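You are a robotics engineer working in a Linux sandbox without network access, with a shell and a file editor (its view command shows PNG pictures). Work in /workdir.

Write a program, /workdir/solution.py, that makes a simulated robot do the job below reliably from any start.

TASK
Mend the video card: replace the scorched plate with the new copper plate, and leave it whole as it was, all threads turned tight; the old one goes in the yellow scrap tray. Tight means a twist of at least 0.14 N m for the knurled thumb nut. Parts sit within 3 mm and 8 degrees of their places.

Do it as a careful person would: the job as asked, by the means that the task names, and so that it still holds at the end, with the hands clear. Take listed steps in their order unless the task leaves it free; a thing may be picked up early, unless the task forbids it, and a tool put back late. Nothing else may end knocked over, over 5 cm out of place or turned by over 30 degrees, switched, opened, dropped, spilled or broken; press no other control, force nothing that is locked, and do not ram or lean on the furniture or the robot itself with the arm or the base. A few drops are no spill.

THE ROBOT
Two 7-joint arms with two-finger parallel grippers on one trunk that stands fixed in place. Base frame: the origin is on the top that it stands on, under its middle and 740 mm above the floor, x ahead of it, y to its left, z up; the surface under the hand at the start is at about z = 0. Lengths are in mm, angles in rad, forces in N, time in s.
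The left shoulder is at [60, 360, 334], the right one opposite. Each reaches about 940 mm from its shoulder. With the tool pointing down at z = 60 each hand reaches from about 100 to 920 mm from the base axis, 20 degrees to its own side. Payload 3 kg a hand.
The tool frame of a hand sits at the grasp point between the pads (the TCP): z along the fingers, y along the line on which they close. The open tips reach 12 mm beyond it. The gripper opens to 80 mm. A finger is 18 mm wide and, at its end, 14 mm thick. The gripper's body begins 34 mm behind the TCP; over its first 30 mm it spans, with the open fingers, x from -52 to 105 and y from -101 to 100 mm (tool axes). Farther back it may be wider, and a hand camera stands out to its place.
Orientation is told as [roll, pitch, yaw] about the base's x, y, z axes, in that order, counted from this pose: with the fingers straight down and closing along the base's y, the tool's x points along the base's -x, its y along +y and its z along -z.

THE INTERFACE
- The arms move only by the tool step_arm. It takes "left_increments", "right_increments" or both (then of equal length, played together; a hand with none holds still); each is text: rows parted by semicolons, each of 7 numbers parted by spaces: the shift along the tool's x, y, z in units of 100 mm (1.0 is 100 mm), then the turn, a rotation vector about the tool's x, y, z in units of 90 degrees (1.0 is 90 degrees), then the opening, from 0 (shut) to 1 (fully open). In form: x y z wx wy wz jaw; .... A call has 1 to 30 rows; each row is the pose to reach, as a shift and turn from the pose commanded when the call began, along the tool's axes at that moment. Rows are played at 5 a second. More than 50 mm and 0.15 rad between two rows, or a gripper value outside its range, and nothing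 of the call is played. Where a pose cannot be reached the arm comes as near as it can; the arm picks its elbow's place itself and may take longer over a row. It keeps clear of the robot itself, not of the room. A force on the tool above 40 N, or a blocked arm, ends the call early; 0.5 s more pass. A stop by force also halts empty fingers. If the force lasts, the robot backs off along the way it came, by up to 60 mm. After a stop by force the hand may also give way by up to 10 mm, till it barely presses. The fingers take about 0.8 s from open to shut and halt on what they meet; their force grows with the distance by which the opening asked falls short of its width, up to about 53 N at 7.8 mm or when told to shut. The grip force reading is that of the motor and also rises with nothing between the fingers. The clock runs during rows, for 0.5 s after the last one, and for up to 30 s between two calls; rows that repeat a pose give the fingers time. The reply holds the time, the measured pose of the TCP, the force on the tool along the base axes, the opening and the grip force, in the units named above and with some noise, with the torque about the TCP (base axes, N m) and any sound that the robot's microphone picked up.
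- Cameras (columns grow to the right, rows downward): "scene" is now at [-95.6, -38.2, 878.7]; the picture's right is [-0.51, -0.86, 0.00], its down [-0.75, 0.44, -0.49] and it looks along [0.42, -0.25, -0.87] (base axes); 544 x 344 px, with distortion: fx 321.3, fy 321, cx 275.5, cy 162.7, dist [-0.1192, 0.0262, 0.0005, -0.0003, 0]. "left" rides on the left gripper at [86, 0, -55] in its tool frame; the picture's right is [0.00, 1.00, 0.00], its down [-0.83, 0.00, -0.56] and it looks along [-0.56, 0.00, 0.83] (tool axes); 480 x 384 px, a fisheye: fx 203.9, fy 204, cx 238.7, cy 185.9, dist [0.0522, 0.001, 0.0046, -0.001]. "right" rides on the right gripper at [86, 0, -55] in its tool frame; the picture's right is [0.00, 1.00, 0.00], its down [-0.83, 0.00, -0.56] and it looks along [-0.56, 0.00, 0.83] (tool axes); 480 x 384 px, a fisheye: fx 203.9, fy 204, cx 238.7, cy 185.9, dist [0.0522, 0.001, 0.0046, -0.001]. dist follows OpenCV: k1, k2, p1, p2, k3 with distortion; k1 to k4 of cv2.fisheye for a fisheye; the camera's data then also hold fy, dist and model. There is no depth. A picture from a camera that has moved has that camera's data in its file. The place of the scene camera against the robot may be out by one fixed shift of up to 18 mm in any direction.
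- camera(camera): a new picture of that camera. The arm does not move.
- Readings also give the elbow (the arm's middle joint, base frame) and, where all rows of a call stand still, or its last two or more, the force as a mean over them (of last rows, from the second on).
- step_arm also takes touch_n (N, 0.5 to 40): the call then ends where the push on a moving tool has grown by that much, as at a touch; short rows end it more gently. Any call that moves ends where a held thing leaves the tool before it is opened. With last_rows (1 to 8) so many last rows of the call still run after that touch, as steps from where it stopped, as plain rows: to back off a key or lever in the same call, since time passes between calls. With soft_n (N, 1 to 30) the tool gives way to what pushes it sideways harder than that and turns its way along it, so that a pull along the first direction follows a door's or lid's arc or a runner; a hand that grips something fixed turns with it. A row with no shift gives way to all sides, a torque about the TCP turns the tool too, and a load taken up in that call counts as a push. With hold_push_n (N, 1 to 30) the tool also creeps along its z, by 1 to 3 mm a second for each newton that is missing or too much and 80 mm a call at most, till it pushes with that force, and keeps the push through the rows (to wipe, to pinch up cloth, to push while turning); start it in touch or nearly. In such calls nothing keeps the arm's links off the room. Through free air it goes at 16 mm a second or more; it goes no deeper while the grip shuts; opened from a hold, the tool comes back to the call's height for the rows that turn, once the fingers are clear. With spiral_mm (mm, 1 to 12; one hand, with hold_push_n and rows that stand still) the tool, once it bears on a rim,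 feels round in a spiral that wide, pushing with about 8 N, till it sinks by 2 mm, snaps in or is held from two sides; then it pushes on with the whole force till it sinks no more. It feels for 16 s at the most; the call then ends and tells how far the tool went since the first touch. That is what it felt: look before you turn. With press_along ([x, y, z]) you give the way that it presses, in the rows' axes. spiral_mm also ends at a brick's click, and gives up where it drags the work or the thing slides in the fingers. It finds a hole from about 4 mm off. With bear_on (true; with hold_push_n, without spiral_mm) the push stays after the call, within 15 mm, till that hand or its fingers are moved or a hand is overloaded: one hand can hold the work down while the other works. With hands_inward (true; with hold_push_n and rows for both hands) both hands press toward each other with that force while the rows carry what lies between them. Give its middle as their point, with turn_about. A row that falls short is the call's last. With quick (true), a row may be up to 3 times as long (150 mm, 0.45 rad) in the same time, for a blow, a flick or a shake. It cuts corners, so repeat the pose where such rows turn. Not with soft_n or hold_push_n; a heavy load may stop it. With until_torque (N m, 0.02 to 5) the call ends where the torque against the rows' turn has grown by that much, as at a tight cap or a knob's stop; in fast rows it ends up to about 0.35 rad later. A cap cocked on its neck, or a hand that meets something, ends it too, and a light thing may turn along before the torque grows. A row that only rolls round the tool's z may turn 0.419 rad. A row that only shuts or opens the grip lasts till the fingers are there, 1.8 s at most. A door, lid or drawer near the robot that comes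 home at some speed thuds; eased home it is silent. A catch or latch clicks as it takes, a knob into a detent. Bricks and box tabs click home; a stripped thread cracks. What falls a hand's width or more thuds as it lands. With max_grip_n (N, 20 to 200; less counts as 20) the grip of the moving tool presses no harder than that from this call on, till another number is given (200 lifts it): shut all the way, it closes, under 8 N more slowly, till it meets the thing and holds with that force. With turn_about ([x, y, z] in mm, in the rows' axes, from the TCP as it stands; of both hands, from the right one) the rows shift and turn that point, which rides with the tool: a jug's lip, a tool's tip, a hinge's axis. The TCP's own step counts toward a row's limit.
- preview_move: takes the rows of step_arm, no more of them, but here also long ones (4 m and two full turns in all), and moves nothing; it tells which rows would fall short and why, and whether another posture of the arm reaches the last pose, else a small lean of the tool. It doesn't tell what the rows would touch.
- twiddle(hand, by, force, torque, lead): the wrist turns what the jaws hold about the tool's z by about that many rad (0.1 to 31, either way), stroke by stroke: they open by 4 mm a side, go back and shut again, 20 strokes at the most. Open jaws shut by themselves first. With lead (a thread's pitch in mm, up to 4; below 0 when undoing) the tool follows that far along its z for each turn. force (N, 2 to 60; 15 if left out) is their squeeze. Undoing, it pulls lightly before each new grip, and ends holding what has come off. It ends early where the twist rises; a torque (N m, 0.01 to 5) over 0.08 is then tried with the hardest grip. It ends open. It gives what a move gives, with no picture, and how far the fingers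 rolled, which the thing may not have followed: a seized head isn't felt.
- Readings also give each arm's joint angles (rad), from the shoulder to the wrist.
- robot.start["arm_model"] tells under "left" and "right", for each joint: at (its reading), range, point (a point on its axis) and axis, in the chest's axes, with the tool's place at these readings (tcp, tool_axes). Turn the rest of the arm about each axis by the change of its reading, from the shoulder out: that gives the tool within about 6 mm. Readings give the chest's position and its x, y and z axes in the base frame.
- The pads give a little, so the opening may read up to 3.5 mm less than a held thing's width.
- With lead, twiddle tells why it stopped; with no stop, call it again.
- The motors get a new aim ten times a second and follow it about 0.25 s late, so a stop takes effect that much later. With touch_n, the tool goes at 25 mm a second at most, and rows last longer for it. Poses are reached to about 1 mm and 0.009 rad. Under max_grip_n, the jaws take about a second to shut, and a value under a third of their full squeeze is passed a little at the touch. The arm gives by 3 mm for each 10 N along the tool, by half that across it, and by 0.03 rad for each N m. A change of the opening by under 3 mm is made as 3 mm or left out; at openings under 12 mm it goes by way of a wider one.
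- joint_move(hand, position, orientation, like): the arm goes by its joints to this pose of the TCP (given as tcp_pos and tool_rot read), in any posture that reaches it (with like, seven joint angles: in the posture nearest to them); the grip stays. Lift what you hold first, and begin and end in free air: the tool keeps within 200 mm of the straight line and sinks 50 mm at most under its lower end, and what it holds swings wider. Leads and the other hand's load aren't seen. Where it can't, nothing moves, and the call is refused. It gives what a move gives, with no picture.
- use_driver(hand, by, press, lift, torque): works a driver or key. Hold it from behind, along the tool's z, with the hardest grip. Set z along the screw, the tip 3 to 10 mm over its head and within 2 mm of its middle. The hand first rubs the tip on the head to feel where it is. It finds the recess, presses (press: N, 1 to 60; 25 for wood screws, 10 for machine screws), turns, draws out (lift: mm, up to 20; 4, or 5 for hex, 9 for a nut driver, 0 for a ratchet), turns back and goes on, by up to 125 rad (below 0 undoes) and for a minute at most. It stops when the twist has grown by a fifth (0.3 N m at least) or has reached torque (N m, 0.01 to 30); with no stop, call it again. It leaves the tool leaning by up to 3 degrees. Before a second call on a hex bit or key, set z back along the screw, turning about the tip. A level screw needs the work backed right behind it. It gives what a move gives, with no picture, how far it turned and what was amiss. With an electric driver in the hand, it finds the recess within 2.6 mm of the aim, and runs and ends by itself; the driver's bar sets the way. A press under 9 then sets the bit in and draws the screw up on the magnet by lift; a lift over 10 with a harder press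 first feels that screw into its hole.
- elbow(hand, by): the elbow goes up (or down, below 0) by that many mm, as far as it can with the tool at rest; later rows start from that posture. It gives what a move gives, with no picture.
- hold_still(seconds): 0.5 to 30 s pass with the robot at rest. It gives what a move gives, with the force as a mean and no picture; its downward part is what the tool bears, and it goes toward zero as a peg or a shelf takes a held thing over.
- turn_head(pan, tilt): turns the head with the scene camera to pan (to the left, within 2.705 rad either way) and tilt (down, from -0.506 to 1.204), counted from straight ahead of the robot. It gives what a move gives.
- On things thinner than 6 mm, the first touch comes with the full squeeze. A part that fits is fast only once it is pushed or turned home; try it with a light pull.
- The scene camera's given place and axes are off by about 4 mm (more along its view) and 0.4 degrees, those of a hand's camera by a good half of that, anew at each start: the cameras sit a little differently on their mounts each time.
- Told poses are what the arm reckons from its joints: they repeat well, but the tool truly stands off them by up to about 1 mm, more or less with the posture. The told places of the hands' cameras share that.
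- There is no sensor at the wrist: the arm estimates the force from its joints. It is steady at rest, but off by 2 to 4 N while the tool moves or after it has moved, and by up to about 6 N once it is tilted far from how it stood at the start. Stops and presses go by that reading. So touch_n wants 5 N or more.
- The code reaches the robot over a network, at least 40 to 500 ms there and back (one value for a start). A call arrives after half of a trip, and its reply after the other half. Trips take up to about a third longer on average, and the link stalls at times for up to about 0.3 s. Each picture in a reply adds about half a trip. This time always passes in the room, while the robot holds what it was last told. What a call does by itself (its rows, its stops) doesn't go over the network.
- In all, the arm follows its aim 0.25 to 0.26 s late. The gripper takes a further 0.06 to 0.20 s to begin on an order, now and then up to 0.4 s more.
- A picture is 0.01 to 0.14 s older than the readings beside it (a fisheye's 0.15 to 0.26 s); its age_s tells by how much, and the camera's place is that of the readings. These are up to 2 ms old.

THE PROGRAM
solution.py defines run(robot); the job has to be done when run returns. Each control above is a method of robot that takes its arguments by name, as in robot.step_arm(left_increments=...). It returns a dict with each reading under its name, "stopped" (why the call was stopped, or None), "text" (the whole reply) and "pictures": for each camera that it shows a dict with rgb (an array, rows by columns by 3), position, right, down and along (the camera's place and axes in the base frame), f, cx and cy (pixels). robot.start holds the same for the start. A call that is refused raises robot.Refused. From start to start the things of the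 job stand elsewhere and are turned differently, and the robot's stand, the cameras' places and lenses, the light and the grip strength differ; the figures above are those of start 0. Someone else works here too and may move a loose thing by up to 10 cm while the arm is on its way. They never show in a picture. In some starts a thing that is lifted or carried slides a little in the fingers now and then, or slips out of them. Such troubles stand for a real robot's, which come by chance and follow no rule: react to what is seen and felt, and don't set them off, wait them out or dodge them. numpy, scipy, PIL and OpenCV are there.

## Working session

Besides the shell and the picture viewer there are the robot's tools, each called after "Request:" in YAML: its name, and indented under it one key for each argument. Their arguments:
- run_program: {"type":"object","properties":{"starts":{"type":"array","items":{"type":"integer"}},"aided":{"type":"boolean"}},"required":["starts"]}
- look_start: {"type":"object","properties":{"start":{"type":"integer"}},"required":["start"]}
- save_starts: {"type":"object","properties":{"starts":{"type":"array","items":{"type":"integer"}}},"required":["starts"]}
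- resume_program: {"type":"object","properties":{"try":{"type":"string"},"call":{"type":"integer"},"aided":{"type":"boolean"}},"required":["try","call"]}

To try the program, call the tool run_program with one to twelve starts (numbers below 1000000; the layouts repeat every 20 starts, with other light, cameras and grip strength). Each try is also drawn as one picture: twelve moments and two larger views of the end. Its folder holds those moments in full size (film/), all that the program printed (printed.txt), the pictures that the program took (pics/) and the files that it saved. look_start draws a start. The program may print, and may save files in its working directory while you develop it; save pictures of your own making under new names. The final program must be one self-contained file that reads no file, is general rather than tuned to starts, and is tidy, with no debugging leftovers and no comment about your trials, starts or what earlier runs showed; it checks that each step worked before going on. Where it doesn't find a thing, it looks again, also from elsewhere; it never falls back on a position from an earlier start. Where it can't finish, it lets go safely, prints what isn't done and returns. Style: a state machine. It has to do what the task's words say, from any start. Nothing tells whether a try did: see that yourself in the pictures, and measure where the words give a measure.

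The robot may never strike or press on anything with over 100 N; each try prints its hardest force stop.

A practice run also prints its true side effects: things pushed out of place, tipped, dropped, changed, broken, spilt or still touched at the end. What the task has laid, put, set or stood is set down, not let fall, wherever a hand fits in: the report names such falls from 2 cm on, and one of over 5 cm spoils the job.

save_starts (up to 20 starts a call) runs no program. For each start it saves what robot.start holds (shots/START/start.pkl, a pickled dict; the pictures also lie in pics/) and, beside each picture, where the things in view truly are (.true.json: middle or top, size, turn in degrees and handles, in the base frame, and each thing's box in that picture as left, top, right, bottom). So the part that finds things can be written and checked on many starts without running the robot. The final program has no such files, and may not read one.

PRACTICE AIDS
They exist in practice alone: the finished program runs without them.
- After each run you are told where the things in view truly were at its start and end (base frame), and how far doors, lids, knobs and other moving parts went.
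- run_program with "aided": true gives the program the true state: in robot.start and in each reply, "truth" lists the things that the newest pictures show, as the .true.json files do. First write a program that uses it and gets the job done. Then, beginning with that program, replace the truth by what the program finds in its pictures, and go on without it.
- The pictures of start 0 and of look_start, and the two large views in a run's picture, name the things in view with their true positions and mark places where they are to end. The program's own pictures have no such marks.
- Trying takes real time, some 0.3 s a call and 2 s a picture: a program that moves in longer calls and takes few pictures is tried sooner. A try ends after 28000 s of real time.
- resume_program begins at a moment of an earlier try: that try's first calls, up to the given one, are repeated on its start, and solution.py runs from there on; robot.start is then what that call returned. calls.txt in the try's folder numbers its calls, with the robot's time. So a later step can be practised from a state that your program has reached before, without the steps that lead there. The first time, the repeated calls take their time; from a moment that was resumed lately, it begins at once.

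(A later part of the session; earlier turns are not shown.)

```bash
cd /workdir && wc -l src/* && cat src/00* src/10* src/20* src/30*
```

```text
  102 src/10_geometry.py
  124 src/20_kinematics.py
  176 src/30_planner.py
  155 src/40_arm.py
  223 src/50_vision.py
  160 src/55_things.py
  217 src/60_handling.py
  321 src/70_job.py
 1478 total
"""Mends a video card: swaps the scorched plate under its cooler for the new copper plate.

Lengths are in mm, angles in rad, forces in N. A pose is a 4 x 4 matrix in the base frame.
"""
import copy
import enum
import itertools
import math

import cv2
import numpy as np
from scipy.sparse.csgraph import dijkstra
from scipy.spatial.transform import Rotation

# ----------------------------------------------------------------------------- geometry

FINGERS_DOWN = np.diag([-1.0, 1.0, -1.0, 1.0])
inv = np.linalg.inv
norm = np.linalg.norm


def wrap(angle, period=2 * math.pi):
    return (angle + period / 2) % period - period / 2


def pose(position=(0, 0, 0), turn=(0, 0, 0)):
    matrix = np.eye(4)
    matrix[:3, :3] = Rotation.from_rotvec(np.asarray(turn, float)).as_matrix()
    matrix[:3, 3] = position
    return matrix


def level(x, y, z=0.0, yaw=0.0):
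    return pose((x, y, z), (0, 0, yaw))


def shifted(matrix, x=0.0, y=0.0, z=0.0):
    return level(x, y, z) @ matrix


def at_height(matrix, z):
    return shifted(matrix, z=z - matrix[2, 3])


def yaw_of(matrix):
    return math.atan2(matrix[1, 0], matrix[0, 0])


def tilt_of(matrix):
    return math.acos(min(1.0, abs(matrix[2, 2])))


def turn_of(matrix):
    return Rotation.from_matrix(matrix[:3, :3]).as_rotvec()


def carry(matrix, points):
    """Points given in the frame of a pose, in the frame that the pose is given in."""
    return np.asarray(points, float) @ matrix[:3, :3].T + matrix[:3, 3]


def gap(a, b):
    """Distance and angle between two poses."""
    between = inv(a) @ b
    return norm(between[:3, 3]), norm(turn_of(between))


def blend(a, b, share):
    between = inv(a) @ b
    return a @ pose(between[:3, 3] * share, turn_of(between) * share)


def densify(path, step, turn_step):
    """The poses after the first along a path, no more than a step apart."""
    poses = []
    for a, b in zip(path, path[1:]):
        distance, angle = gap(a, b)
        count = max(1, math.ceil(distance / step - 1e-6), math.ceil(angle / turn_step - 1e-6))
        poses += [blend(a, b, i / count) for i in range(1, count + 1)]
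    return poses


def grid(xs, ys, z=0.0):
    return np.stack(np.broadcast_arrays(*np.meshgrid(xs, ys), z), -1)


class Box:
    """A solid block, given by the pose of the middle of its top and its size."""

    def __init__(self, top, size):
        self.half = np.array(size, float) / 2
        self.to_box = inv(top @ level(0, 0, -self.half[2]))
        self.top = top[2, 3] + np.abs(top[2, :2]) @ self.half[:2]

    def distance(self, points):
        beyond = np.abs(carry(self.to_box, points)) - self.half
        return norm(np.maximum(beyond, 0), axis=-1) + np.minimum(beyond.max(-1), 0)

    def ground_distance(self, points):
        return norm(np.maximum(np.abs(carry(self.to_box, points)[..., :2]) - self.half[:2], 0), axis=-1)


# ----------------------------------------------------------------------------- the robot's shape

SIDE = {'right': 1.0, 'left': -1.0}
JOINT_OFFSETS = [(0, 0, 0), (0, 0, -1), (0, 316, 1), (82.5, 0, 1), (-82.5, 384, -1), (0, 0, 1), (88, 0, 1)]
TOOL_LENGTH = 207.0
JOINT_LOW = np.array([-2.862, -1.728, -2.862, 0.105, -2.862, -0.576, -3.648])
JOINT_HIGH = np.array([2.862, 1.728, 2.862, 3.037, 2.862, 3.124, 2.077])

# Balls (x, y, z, radius) that cover each link in its own frame; the last frame is the tool's.
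LINK_BALLS = [
    [(0, -80, 0, 58), (0, -30, 0, 60), (0, -10, -60, 58), (0, 0, -120, 58), (0, 0, -170, 58)],
    [(0, 0, 30, 60), (0, 0, 80, 58), (0, -60, 15, 58), (0, -120, 0, 58), (0, -170, 0, 58)],
    [(0, 0, -60, 55), (0, 0, -100, 58), (40, 25, -35, 55), (82, 60, 0, 55), (82, 20, 0, 55)],
    [(0, 0, 20, 55), (0, 0, 60, 55), (-40, 35, 25, 55), (-82, 95, 0, 58), (-82, 60, 0, 55)],
    [(0, 0, -220, 58), (0, 45, -180, 48), (0, 75, -135, 35), (0, 85, -95, 35), (0, 90, -55, 38),
     (0, 55, 0, 50), (0, 80, 0, 50)],
    [(0, 0, 0, 50), (0, 0, -15, 48), (45, 15, 0, 50), (88, 35, 0, 48), (88, -10, 0, 48)],
    [],
    [(0, 0, -130, 46), (87, 0, -63, 22), (70, 0, -90, 18), (45, 0, -115, 22)]
    + [(0, y, z, 31) for y in (-72, -36, 0, 36, 72) for z in (-82, -65)],
]
BALL_LINK = np.array([link for link, balls in enumerate(LINK_BALLS) for _ in balls])
BALL_CENTRE = np.array([ball[:3] for balls in LINK_BALLS for ball in balls], float)
BALL_RADIUS = np.array([ball[3] for balls in LINK_BALLS for ball in balls], float)


def other(hand):
    return 'left' if hand == 'right' else 'right'


def shoulder(hand):
    return np.array([60.0, -360.0 * SIDE[hand], 334.0])


def about_z(angle):
    cos, sin = np.cos(angle), np.sin(angle)
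    matrix = np.zeros(np.shape(angle) + (3, 3))
    matrix[..., 0, 0], matrix[..., 0, 1], matrix[..., 1, 0], matrix[..., 1, 1] = cos, -sin, sin, cos
    matrix[..., 2, 2] = 1
    return matrix


def about_x(quarters):
    return np.array([[1.0, 0, 0], [0, 1 - abs(quarters), -quarters], [0, quarters, 1 - abs(quarters)]])


def joint_signs(hand):
    side = SIDE[hand]
    return np.array([side, 1, side, -1, side, -1, side])


def link_frames(hand, joints):
    """Origins and axes of the seven links and the tool, for any array of postures."""
    angles = np.asarray(joints, float) * joint_signs(hand) + [0, 0, 0, 0, 0, math.pi, math.pi]
    origin = np.broadcast_to(shoulder(hand), angles.shape[:-1] + (3,))
    rotation = np.eye(3)
    origins, rotations = [], []
    for index, (across, along, quarters) in enumerate(JOINT_OFFSETS):
        origin = origin + rotation @ np.array([across, -along * quarters, 0.0])
        rotation = rotation @ about_x(quarters) @ about_z(angles[..., index])
        origins.append(origin)
        rotations.append(rotation)
    origins.append(origin + rotation[..., 2] * TOOL_LENGTH)
    return np.stack(origins, -2), np.stack(rotations + [rotation], -3)


def tool_pose(hand, joints):
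    origins, rotations = link_frames(hand, joints)
    matrix = level(*origins[-1])
    matrix[:3, :3] = rotations[-1]
    return matrix


def ball_centres(origins, rotations):
    return origins[..., BALL_LINK, :] + (rotations[..., BALL_LINK, :, :] * BALL_CENTRE[:, None, :]).sum(-1)


def postures_at(hand, tool, wrist_step=0.04):
    """The arm's postures that give a tool pose, swept over the last joint's range."""
    side = SIDE[hand]
    q7 = np.arange(JOINT_LOW[6], JOINT_HIGH[6], wrist_step)
    wrist = tool[:3, :3] @ about_z(-side * (q7 + math.pi)) @ about_x(-1)
    wrist_point = tool[:3, 3] - tool[:3, 2] * TOOL_LENGTH - 88 * wrist[..., 0]
    back = np.einsum('nij,ni->nj', wrist, shoulder(hand) - wrist_point)
    upper, fore = math.hypot(316, 82.5), math.hypot(384, 82.5)
    cosine = (upper ** 2 + fore ** 2 - (back * back).sum(-1)) / (2 * upper * fore)
    q4 = math.pi + math.atan2(82.5, 316) + math.atan2(82.5, 384) - np.arccos(np.clip(cosine, -1, 1))
    across = 82.5 - 82.5 * np.cos(q4) + 316 * np.sin(q4)
    along = -384 - 316 * np.cos(q4) - 82.5 * np.sin(q4)
    sine = back[:, 2] / across
    exists = (np.abs(cosine) < 1) & (np.abs(sine) < 1)
    first = np.arcsin(np.clip(sine, -1, 1))
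    found = []
    for q5 in (first, wrap(math.pi - first)):
        q6 = np.arctan2(along, across * np.cos(q5)) - np.arctan2(back[:, 1], back[:, 0])
        rest = wrist @ about_z(-q6) @ about_x(-1) @ about_z(-q5) @ about_x(1) @ about_z(q4) @ about_x(-1)
        q2 = np.arccos(np.clip(rest[:, 2, 2], -1, 1))
        for sign in (1, -1):
            q1 = np.arctan2(sign * rest[:, 1, 2], sign * rest[:, 0, 2])
            q3 = np.arctan2(sign * rest[:, 2, 1], -sign * rest[:, 2, 0])
            bend = wrap(math.pi - q6 - 1.27) + 1.27
            found.append(np.stack([side * q1, sign * q2, side * q3, q4, side * q5, bend, q7], -1)[exists])
    found = np.concatenate(found)
    return found[((found > JOINT_LOW) & (found < JOINT_HIGH)).all(-1)]


def follow(hand, postures, tools):
    """How postures go on along close tool poses with the least joint motion; nan where they can't."""
    joints = np.array(postures, float)
    course = []
    for tool in tools:
        for _ in range(2):
            origins, rotations = link_frames(hand, joints)
            twist = tool[:3, :3] @ rotations[:, -1].transpose(0, 2, 1)
            turn = (twist[:, [2, 0, 1], [1, 2, 0]] - twist[:, [1, 2, 0], [2, 0, 1]]) / 2
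            error = np.concatenate([(tool[:3, 3] - origins[:, -1]) / 1000, turn], -1)
            axes = rotations[:, :7, :, 2] * joint_signs(hand)[:, None]
            jacobian = np.concatenate([np.cross(axes, origins[:, -1:] - origins[:, :7]) / 1000, axes], -1)
            square = jacobian.transpose(0, 2, 1) @ jacobian + 1e-5 * np.eye(6)
            joints = joints + (jacobian @ np.linalg.solve(square, error[..., None]))[..., 0]
        course.append(np.where(norm(error[:, :3], axis=-1, keepdims=True) < 0.008, joints, np.nan))
    return np.stack(course, 1)


# ----------------------------------------------------------------------------- keeping clear

SELF_MARGIN = 12.0
BASE_KEEP_OUT = 94.0
MAST_BAR = Box(level(-16, 0, 104), (178, 54, 18))
BASE_FEET = [Box(level(10, y, 80), (210, 190, 80)) for y in (-360, 360)]
NEAR_BALLS, FAR_BALLS, MOVING_BALLS, HAND_BALLS = BALL_LINK <= 2, BALL_LINK >= 4, BALL_LINK >= 2, BALL_LINK == 7
SELF_PAIRS = (BALL_LINK[NEAR_BALLS, None] < 2) | (BALL_LINK[FAR_BALLS] > 4)
UNSEEN_HEIGHT = 285.0
WORK_RADIUS = 470.0
TRAVEL_HEIGHT = 115.0
AMPLE_SLACK = 16.0


def distances(a, b):
    square = (a * a).sum(-1)[..., :, None] + (b * b).sum(-1)[..., None, :] - 2 * a @ np.swapaxes(b, -1, -2)
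    return np.sqrt(np.maximum(square, 0))


def mast_distance(points):
    x, y, z = np.moveaxis(points, -1, 0)
    radius = np.hypot(x, y)
    foot = np.hypot(np.maximum(radius - 50, 0), np.maximum(z - 48, 0))
    neck = np.hypot(np.maximum(radius - 40, 0), np.maximum(z - 120, 0))
    pole = np.hypot(x + 0.22 * np.maximum(z - 100, 0), y) - 28
    return np.minimum(np.minimum(foot, neck), np.minimum(pole, MAST_BAR.distance(points)))


class Room:
    """What the arms keep clear of: the robot itself, the table and the things seen on it.

    Away from the place of work, and everywhere until that has been seen, they stay high.
    """

    def __init__(self):
        self.work = None
        self.tall = []
        self.low = {}
        self.joints = {}

    def fixed_slack(self, balls, radius):
        """By how many mm balls are clear of all that doesn't move, beyond the margins."""
        underside = balls[..., 2] - radius
        seen = -1000.0 if self.work is None else WORK_RADIUS - norm(balls[..., :2] - self.work, axis=-1) - radius
        parts = [np.maximum(underside - UNSEEN_HEIGHT, seen), 4 * (underside - 12), mast_distance(balls) - radius - 10]
        for side in SIDE:
            column = norm(balls[..., :2] - shoulder(side)[:2], axis=-1) - BASE_KEEP_OUT
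            parts.append(np.maximum(column, balls[..., 2] - 190) - radius)
        parts += [foot.distance(balls) - radius - 20 for foot in BASE_FEET]
        parts += [solid.distance(balls) - radius - 8 for solid in self.tall]
        parts += [5 * (solid.distance(balls) - radius) for solid in self.low.values()]
        return np.minimum.reduce(parts).min(-1)

    def hand_slack(self, tools):
        return self.fixed_slack(np.array([carry(tool, BALL_CENTRE[HAND_BALLS]) for tool in tools]), BALL_RADIUS[HAND_BALLS])

    def slack(self, hand, joints, travelling=False):
        """By how many mm postures are clear of everything, beyond the margins."""
        joints = np.asarray(joints, float)
        origins, rotations = link_frames(hand, np.nan_to_num(joints))
        balls = ball_centres(origins, rotations)
        moving, radius = balls[..., MOVING_BALLS, :], BALL_RADIUS[MOVING_BALLS]
        own = distances(balls[..., NEAR_BALLS, :], balls[..., FAR_BALLS, :])
        own = own - BALL_RADIUS[NEAR_BALLS, None] - BALL_RADIUS[FAR_BALLS]
        partner = ball_centres(*link_frames(other(hand), self.joints[other(hand)]))
        parts = [
            (200 * np.minimum(joints - JOINT_LOW, JOINT_HIGH - joints) - 8).min(-1),
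            100 * (joints[..., 3] - 0.5),
            own[..., SELF_PAIRS].min(-1) - SELF_MARGIN,
            ((distances(moving, partner) - BALL_RADIUS).min(-1) - radius - 25).min(-1),
            self.fixed_slack(moving, radius),
        ]
        if travelling:
            tcp = origins[..., -1:, :]
            parts += [self.fixed_slack(tcp, 20.0), 3 * (tcp[..., 0, 2] - TRAVEL_HEIGHT + 12)]
            parts += [solid.distance(tcp[..., 0, :]) - 55 for solid in self.tall]
        return np.where(np.isnan(joints).any(-1), -1000.0, np.minimum.reduce(parts))

    def slack_along(self, hand, postures, tools):
        return self.slack(hand, follow(hand, postures, tools)).min(-1)

    def starts_for(self, hand, tools, most=24):
        """Postures at the first of close tool poses that can follow the rest, with their least slack."""
        postures = postures_at(hand, tools[0])
        slack = self.slack(hand, postures, travelling=True)
        postures, slack = postures[slack > 0], slack[slack > 0]
        keep = np.unique(np.linspace(0, len(postures) - 1, min(most, len(postures))).astype(int))
        postures, slack = postures[keep], slack[keep]
        if len(postures) and len(tools) > 1:
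            slack = np.minimum(slack, self.slack_along(hand, postures, tools[1:]))
        return postures[slack > 0], slack[slack > 0]

    def plans(self, hand, options, wanted, from_here=False):
        """The best of the (cost, path, detail) options, which come cheapest first, as (posture, path, detail)."""
        joints, found, effort = self.joints[hand], [], 0
        least = -4.0 if from_here else 0.0
        for cost, path, detail in options:
            better = sum(merit > AMPLE_SLACK - cost - 3 for _, merit, *_ in found)
            if better >= wanted or effort > (25 if better else 60 if found else 200):
                break
            tools = densify(path, 30, 0.3)
            if self.hand_slack(tools or path).min() <= least:
                continue
            effort += 1
            if from_here:
                postures, slack = joints[None], self.slack_along(hand, [joints], tools)
            else:
                postures, slack = self.starts_for(hand, path[:1] + tools)
            if len(slack) and slack.max() > least:
                merit = np.minimum(slack, AMPLE_SLACK) + 0.02 * np.minimum(slack, 60) - cost
                score = merit - 1.2 * np.abs(postures - joints) @ (1, 1, 1, 1, 0.7, 0.7, 0.2)
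                found.append((score.max(), merit.max(), postures[score.argmax()], path, detail))
        return [item[2:] for item in sorted(found, key=lambda item: -item[0])]

    def can_stand(self, hand, tool):
        return self.hand_slack([tool])[0] > 0 and (self.slack(hand, postures_at(hand, tool, 0.08)) > 0).any()

    def free_between(self, hand, a, b):
        span = np.abs(b - a).max()
        share = np.linspace(0, 1, 3 + int(span / 0.04))
        slack = self.slack(hand, a + share[:, None] * (b - a), travelling=True)
        near_ends = np.minimum(min(slack[0] - 2, 0) + 40 * span * share,
                               min(slack[-1] - 2, 0) + 40 * span * (1 - share))
        return (slack >= np.minimum(near_ends, 15)).all()

    def route(self, hand, start, goal, seed=0):
        """Postures that lead from one to another by straight joint moves, or None."""
        if seed == 0 and self.free_between(hand, start, goal):
            return [goal]
        chance = np.random.default_rng(seed)
        nodes = [start, goal]
        for end in (start, goal):
            tool = tool_pose(hand, end)
            nodes += list(follow(hand, [end], [shifted(tool, z=30 * i) for i in range(1, 11)])[0, 1::2])
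        anchors = np.array([node for node in nodes if not np.isnan(node).any()])
        for spread in (0.15, 0.4, 0.8):
            a, b = anchors[chance.integers(len(anchors), size=(2, 200))]
            samples = a + chance.random(a.shape) * (b - a) + chance.normal(0, spread, a.shape)
            nodes += list(samples[self.slack(hand, samples, travelling=True) > 20][:60])
        nodes = np.array(nodes)
        nodes = nodes[(self.slack(hand, nodes, travelling=True) > 0) | (np.arange(len(nodes)) < 2)]
        cost = np.abs(nodes[:, None] - nodes).max(-1) + 0.3 * norm(nodes[:, None] - nodes, axis=-1) + 0.5
        cost[0, 1] = 0
        free = set()
        for _ in range(1000):
            before = dijkstra(cost, indices=0, return_predecessors=True)[1]
            if before[1] < 0:
                return None
            chain = [1]
            while chain[0] != 0:
                chain.insert(0, before[chain[0]])
            for i, j in zip(chain, chain[1:]):
                if (i, j) not in free and not self.free_between(hand, nodes[i], nodes[j]):
                    cost[i, j] = cost[j, i] = 0
                    break
                free.add((i, j))
            else:
                return list(nodes[chain[1:]])
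        return None

    def height_under(self, points, margin):
        """The top of the highest low thing near each point."""
        tops = [np.where(solid.ground_distance(points) < margin, solid.top, 0.0) for solid in self.low.values()]
        return np.maximum.reduce(tops + [np.zeros(points.shape[:-1])])

    def skim(self, path, underside):
        """A path's poses, each set as low as lets points of the tool's frame pass over the things on the table."""
        tools = path[:1] + densify(path, 20, 0.2)
        points = np.array([carry(tool, underside) for tool in tools])
        lifts = (np.maximum(self.height_under(points, 30) + 14, 38) - points[..., 2]).max(-1)
        heights = np.array([tool[2, 3] for tool in tools]) + lifts
        steps = np.arange(len(tools))
        heights = (heights - 15 * np.abs(steps[:, None] - steps)).max(-1)
        return [at_height(tool, z) for tool, z in zip(tools, heights)]

cat: 'src/00*': No such file or directory
```

```bash
cd /workdir && cat src/40* src/50*
```

```text
# ----------------------------------------------------------------------------- moving an arm

REST = np.array([-1.2, -0.15, 0.0, 1.9, 0.0, 1.8, -0.8])
ROLL_STEP = 0.4
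FULL_GRIP = 200


class Trouble(Exception):
    """A step did not work out; the job looks again and tries anew."""


class NoWay(Trouble):
    """The arm can't get to where it is needed."""


def rest_posture(hand):
    return REST * (SIDE[hand], 1, SIDE[hand], 1, SIDE[hand], 1, 1)


def row_text(start, tool, jaw):
    step = inv(start) @ tool
    return ' '.join('%.5f' % value for value in (*step[:3, 3] / 100, *turn_of(step) / (math.pi / 2), jaw))


def rolled(tool, angle, rise=0.0):
    """Close poses that roll the tool about its z by an angle while it rises."""
    count = math.ceil(abs(angle) / ROLL_STEP)
    return [shifted(tool @ pose(turn=(0, 0, angle * i / count)), z=rise * i / count) for i in range(1, count + 1)]


class Arm:
    """One arm: its readings, the pose it was last told, its camera and its moves."""

    def __init__(self, robot, hand, room):
        self.robot, self.hand, self.room = robot, hand, room
        self.take(robot.start)
        self.aim = self.tool.copy()
        self.jaw = min(1.0, self.width / 80)
        self.lens_shift = np.zeros(6)

    def take(self, reply):
        def reading(name):
            return np.array(reply[f'{self.hand}_{name}'], float)

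        self.stopped = reply['stopped']
        self.tool = pose(reading('tcp_pos'), Rotation.from_euler('xyz', reading('tool_rot')).as_rotvec()) @ FINGERS_DOWN
        self.force = reading('mean force' if f'{self.hand}_mean force' in reply else 'force')
        self.twist = reading('moment')[2]
        self.width = float(reading('grip_width'))
        self.joints = self.room.joints[self.hand] = reading('joint angles')

    def look(self):
        picture = self.robot.camera(camera=self.hand)['pictures'][self.hand]
        return View(picture, self.lens_shift, self.tool, self.width)

    def play(self, rows, **options):
        """Plays (pose, opening) rows; tells whether the arm got to the last one."""
        for first in range(0, len(rows), 30):
            part = rows[first:first + 30]
            text = '; '.join(row_text(self.aim, tool, jaw) for tool, jaw in part)
            self.take(self.robot.step_arm(**{self.hand + '_increments': text}, **options))
            self.aim, self.jaw = part[-1]
            distance, angle = gap(self.aim, self.tool)
            if self.stopped or distance > 6 or angle > 0.06:
                self.aim = self.tool.copy()
                return False
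        return True

    def move(self, *path, speed=120.0, jaw=None, rest=0, **options):
        jaw = self.jaw if jaw is None else jaw
        tools = densify([self.aim, *path], speed / 5, 0.14)
        return self.play([(tool, jaw) for tool in tools + tools[-1:] * rest], **options)

    def set_jaw(self, width, **options):
        return self.play([(self.aim, width / 80)] * 3, **options)

    def settle(self, target, lever=10.0, close=0.35):
        """Corrects the aim till the tool stands at a pose that it is near, coming down on it each time."""
        for _ in range(5):
            miss = inv(self.tool) @ target
            ends = np.array([(-lever, 0, 0), (lever, 0, 0)])
            if norm((carry(miss, ends) - ends) * (1, 1, 0.6), axis=-1).max() < close:
                return
            aim = self.aim @ blend(np.eye(4), miss, 0.65)
            if not self.move(shifted(aim, z=4), aim, speed=40, rest=1):
                raise Trouble('the hand did not get to its place')

    def lower(self, depth, force=5.0, speed=15.0):
        """Goes straight down till it touches; tells whether it did."""
        self.move(shifted(self.aim, z=-depth), speed=speed, touch_n=force)
        return bool(self.stopped)

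    def feel_round(self, radius, force=5.0):
        """Bears down and feels round in a spiral for the opening that the held thing fits."""
        down = self.aim[2, :3] * -1
        self.play([(self.aim, self.jaw)] * 3, hold_push_n=force, spiral_mm=radius, press_along=down.tolist())
        self.aim = self.tool.copy()

    def rise(self, height=TRAVEL_HEIGHT):
        if self.aim[2, 3] < height - 1:
            self.move(at_height(self.aim, height))

    def can_follow(self, path):
        rows = densify([self.aim, *path], 400, 1.5)
        if len(rows) > 30:
            rows = rows[:3] + rows[3:-3:math.ceil((len(rows) - 6) / 24)] + rows[-3:]
        text = '; '.join(row_text(self.aim, tool, self.jaw) for tool in rows)
        return 'would fall short' not in self.robot.preview_move(**{self.hand + '_increments': text})['text']

    def hop(self, joints):
        tool = tool_pose(self.hand, joints)
        angles = Rotation.from_matrix((tool @ FINGERS_DOWN)[:3, :3]).as_euler('xyz')
        try:
            self.take(self.robot.joint_move(hand=self.hand, position=tool[:3, 3].tolist(),
                                            orientation=angles.tolist(), like=joints.tolist()))
        except self.robot.Refused:
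            return False
        arrived = not self.stopped and gap(tool, self.tool)[0] < 6
        self.aim = tool if arrived else self.tool.copy()
        return arrived

    def travel(self, goal):
        """Goes to a posture through free air; tells whether it got there."""
        for seed in range(3):
            route = self.room.route(self.hand, self.joints, goal, seed)
            if route is None:
                continue
            hops = []
            for a, b in zip([self.joints] + route, route):
                count = max(1, math.ceil(np.abs((b - a) * [1, 1, 1, 1, 0.7, 0.7, 0.2]).max() / 1.0))
                hops += [a + (b - a) * i / count for i in range(1, count + 1)]
            if all(self.hop(joints) for joints in hops):
                return True
        return False

    def stand_by(self):
        self.rise()
        return self.travel(rest_posture(self.hand))

    def get_ready(self, options, wanted=6):
        """Travels to the start of the best (cost, path, detail) option that it can follow; gives the detail."""
        self.rise()
        for posture, path, detail in self.room.plans(self.hand, options, wanted)[:5]:
            if self.travel(posture) and self.can_follow(path):
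                return detail
        raise NoWay('the arm found no way')

    def way_on(self, options):
        """The detail of the best option that the arm can follow as it stands."""
        for _, path, detail in self.room.plans(self.hand, options, 3, from_here=True)[:8]:
            if self.can_follow(path):
                return detail
        raise NoWay('the arm found no way on')


# ----------------------------------------------------------------------------- seeing

HAND_CAMERA = np.array([86.0, 0.0, -55.0])


class View:
    """A picture with its camera's model. A hand's view also knows the tool's pose and the opening.

    Its value is the brightness as a multiple of the picture's usual one.
    """

    def __init__(self, picture, lens_shift=np.zeros(6), tool=None, width=80.0):
        self.told = level(*picture['position'])
        axes = np.array([picture['right'], picture['down'], picture['along']], float).T
        self.told[:3, :3] = Rotation.from_matrix(axes).as_matrix()
        self.focal = np.array([picture['f'], picture.get('fy', picture['f'])], float)
        self.centre = np.array([picture['cx'], picture['cy']], float)
        self.dist = np.array(picture['dist'], float)
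        self.fisheye = picture['model'] == 'fisheye'
        self.tool, self.width = tool, width
        self.rgb = cv2.GaussianBlur(np.asarray(picture['rgb'], np.float32), (0, 0), 0.7)
        self.hue, self.saturation, value = cv2.split(cv2.cvtColor(self.rgb, cv2.COLOR_RGB2HSV))
        self.value = value / np.median(value[value > 25])
        self.correct(lens_shift)

    def correct(self, lens_shift):
        self.camera = self.told @ pose(lens_shift[:3], lens_shift[3:])
        self.eye = self.camera[:3, 3]

    def bend(self, radius):
        """The lens's factor on an angle from the axis (fisheye) or on its tangent."""
        terms = self.dist if self.fisheye else self.dist[[0, 1, 4]]
        return 1 + sum(k * radius ** (2 * i + 2) for i, k in enumerate(terms))

    def project(self, points):
        local = (np.asarray(points, float) - self.eye) @ self.camera[:3, :3]
        sideways = norm(local[..., :2], axis=-1, keepdims=True) + 1e-9
        angle = np.arctan2(sideways, local[..., 2:])
        radius = angle if self.fisheye else np.tan(np.minimum(angle, 1.0))
        return local[..., :2] / sideways * radius * self.bend(radius) * self.focal + self.centre

    def on_plane(self, pixels, z):
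        flat = (np.asarray(pixels, float) - self.centre) / self.focal
        radius = bent = norm(flat, axis=-1, keepdims=True) + 1e-9
        for _ in range(10):
            radius = bent / self.bend(radius)
        angle = radius if self.fisheye else np.arctan(radius)
        ray = np.concatenate([flat / bent * np.sin(angle), np.cos(angle)], -1) @ self.camera[:3, :3].T
        return self.eye + ray * (self.eye[2] - z) / np.maximum(-ray[..., 2:], 0.02)

    def shows(self, points):
        """Which points lie in the picture and are not hidden by the camera's own hand."""
        pixels = self.project(points)
        shown = ((pixels > 3) & (pixels < np.array(self.rgb.shape[1::-1]) - 4)).all(-1)
        if self.tool is None:
            return shown
        shown &= norm(pixels - self.centre, axis=-1) < 228
        ray = carry(inv(self.tool), points) - HAND_CAMERA
        shown &= ray[..., 2] > -0.37 * ray[..., 0]
        for x in (11, 0, -11):
            share = (x - HAND_CAMERA[0]) / np.minimum(ray[..., 0], -1e-6)
            y, z = np.abs(share * ray[..., 1]) - self.width / 2, HAND_CAMERA[2] + share * ray[..., 2]
            shown &= ~((share < 1.05) & (z < 15) & (y > -3) & (y < 26 - 0.6 * z))
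        return shown

    def sample(self, image, pixels):
        grid = np.asarray(pixels, np.float32).reshape(-1, 2)
        rows = np.resize(grid, (len(grid) // 1024 + 1, 1024, 2))
        values = cv2.remap(np.asarray(image, np.float32), rows, None, cv2.INTER_LINEAR, borderMode=cv2.BORDER_REPLICATE)
        return values.ravel()[:len(grid)].reshape(np.shape(pixels)[:-1])


def colour_at(views, colour, points):
    """For each view and point: 1 where it has the colour, 0 where not, nan where it isn't shown."""
    return np.array([np.where(view.shows(points), view.sample(colour(view), view.project(points)), np.nan)
                     for view in views])


def mean_of(values, axis=None, least=1):
    """The mean of what is known, and 0 where too little is."""
    known = np.isfinite(values).sum(axis)
    return np.where(known >= least, np.nansum(values, axis) / np.maximum(known, 1), 0.0)


def hue_within(view, middle, spread):
    return np.abs(wrap(view.hue - middle, 360)) < spread


def red(view):
    return hue_within(view, 2, 12) & (view.saturation > 0.36) & (view.value > 0.3)


def copper(view):
    return hue_within(view, 23, 8) & (view.saturation > 0.44) & (view.value > 0.95)


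def brown(view):
    return hue_within(view, 22, 18) & (view.saturation > 0.15) & (view.value < 0.95)


def yellow(view):
    return hue_within(view, 42, 9) & (view.saturation > 0.6) & (view.value > 0.3)


def blue(view):
    return hue_within(view, 204, 20) & (view.saturation > 0.28) & (view.value > 0.2)


def pale(view):
    return (view.saturation < 0.22) & (view.value > 0.6)


def redness(view):
    return view.rgb[..., 0] - view.rgb[..., 1]


def warmth(view):
    return view.rgb[..., 0] - view.rgb[..., 2]


def yellowness(view):
    return (view.rgb[..., 0] + view.rgb[..., 1]) / 2 - 2 * view.rgb[..., 2]


def whiteness(view):
    return view.rgb.min(-1)


def rectangle(length, width, spacing):
    """Points round a rectangle, its corners left out, with their outward normals."""
    rim = []
    for normal, reach, span in (((1, 0), length, width), ((-1, 0), length, width),
                                ((0, 1), width, length), ((0, -1), width, length)):
        for along in np.linspace(-span / 2, span / 2, round(span / spacing) + 2)[1:-1]:
            rim.append((normal[0] * reach / 2 + normal[1] * along, normal[1] * reach / 2 + normal[0] * along, *normal))
    return np.array(rim)


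def circle(x, radius, count, outward=1):
    angles = (np.arange(count) + 0.5) * 2 * math.pi / count
    cos, sin = np.cos(angles), np.sin(angles)
    return np.stack([x + radius * cos, radius * sin, outward * cos, outward * sin], -1)


def wall(rim, top, foot):
    """Outline rows (x, y, normal x, normal y, top, foot) of an upright wall."""
    return np.column_stack([rim, np.tile([top, foot], (len(rim), 1))])


def outline_seen(outline, place, view):
    """An outline's points as a view sees them: a wall that faces the camera ends at its foot, if that shows."""
    eye = carry(inv(place), view.eye)
    facing = ((eye[:2] - outline[:, :2]) * outline[:, 2:4]).sum(-1) > 0
    points = np.column_stack([outline[:, :2], np.where(facing, outline[:, 5], outline[:, 4])])
    normals = np.column_stack([outline[:, 2:4], np.zeros(len(outline))])
    shown = view.shows(carry(place, np.nan_to_num(points))) & ~np.isnan(points[:, 2])
    return points[shown], normals[shown]


def find_edges(view, image, place, points, normals, reach):
    """Where the image falls off across an outline: pixels, their normals and the strength there."""
    pixels = view.project(carry(place, points))
    along = view.project(carry(place, points + 0.1 * np.cross(normals, (0, 0, 1)))) - pixels
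    across = along[:, ::-1] * (1, -1) / (norm(along, axis=-1, keepdims=True) + 1e-9)
    outward = view.project(carry(place, points + 0.1 * normals)) - pixels
    across *= np.where((across * outward).sum(-1, keepdims=True) < 0, -1, 1)
    width = np.clip(reach * view.focal[0] / norm(carry(place, points) - view.eye, axis=-1), 2, 30)[:, None]
    steps = np.arange(-math.ceil(width.max()) - 1.5, math.ceil(width.max()) + 2, 0.5)
    line = pixels[:, None] + steps[:, None] * across[:, None]
    profile = sum(view.sample(image, line + side * across[:, None, ::-1] * (1, -1)) for side in (-1, 0, 1)) / 3
    fall, steps = profile[:, :-4] - profile[:, 4:], steps[2:-2]
    best = np.clip((fall * np.exp(-(steps / width) ** 2 / 2) * (np.abs(steps) <= width)).argmax(1), 1, len(steps) - 2)
    before, peak, after = (fall[np.arange(len(best)), best + i] for i in (-1, 0, 1))
    offset = steps[best] + 0.5 * np.clip((after - before) / np.maximum(4 * peak - 2 * before - 2 * after, 1e-3), -1, 1)
    return pixels + offset[:, None] * across, across, peak


LYING_FLAT = (30, 30, 1e-3, 1e-5, 1e-5, 0.5)
ANY_POSE = (30, 30, 30, 0.3, 0.3, 0.5)
LENS_SPREAD = (3, 3, 3, 0.005, 0.005, 0.005)


def fit_outline(views, outline, channel, place, spread=LYING_FLAT, reach=8.0, calibrate=False):
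    """Moves an outline onto the edges in views. Gives its pose and the share of it that lies on edges.

    With calibrate, the views' camera is corrected as well, and the correction is given third.
    """
    images = [channel(view) for view in views]
    spread = np.array(tuple(spread) + (LENS_SPREAD if calibrate else ()), float)
    change, start = np.zeros(len(spread)), place

    def placed(values):
        for view in views if calibrate else ():
            view.correct(values[6:])
        return start @ pose(values[:3], values[3:6])

    def misses(values):
        trial = placed(values)
        return np.concatenate([((view.project(carry(trial, points)) - pixels) * across).sum(-1)
                               for view, points, pixels, across, _ in found])

    for window in (reach, reach, reach / 2, reach / 4, 1.0, 0.7):
        place, found = placed(change), []
        for view, image in zip(views, images):
            points, normals = outline_seen(outline, place, view)
            if len(points) >= 0.2 * len(outline):
                found.append((view, points, *find_edges(view, image, place, points, normals, window)))
        if not found:
            return (place, 0.0, change[6:]) if calibrate else (place, 0.0)
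        strength = np.concatenate([item[4] for item in found])
        trust = np.clip(strength / max(12.0, 0.6 * np.median(strength)), 0, 1) ** 2
        miss = misses(change)
        slope = np.stack([misses(change + 1e-4 * unit) - miss for unit in np.eye(len(change))], -1) / 1e-4 * spread
        step = np.zeros(len(change))
        for scale in np.geomspace(max(0.6, window), 0.6, 6):
            weight = trust / (1 + ((miss + slope @ step) / scale) ** 2) ** 2 / scale ** 2
            step = -np.linalg.solve(slope.T * weight @ slope + np.eye(len(step)), slope.T * weight @ miss + change / spread)
        change = change + step * spread
    ranges = np.concatenate([norm(carry(place, points) - view.eye, axis=-1) / view.focal[0] for view, points, *_ in found])
    quality = float(((np.abs(misses(change)) < np.maximum(1.0, 0.35 / ranges)) & (trust > 0.2)).mean())
    return (placed(change), quality, change[6:]) if calibrate else (placed(change), quality)
```

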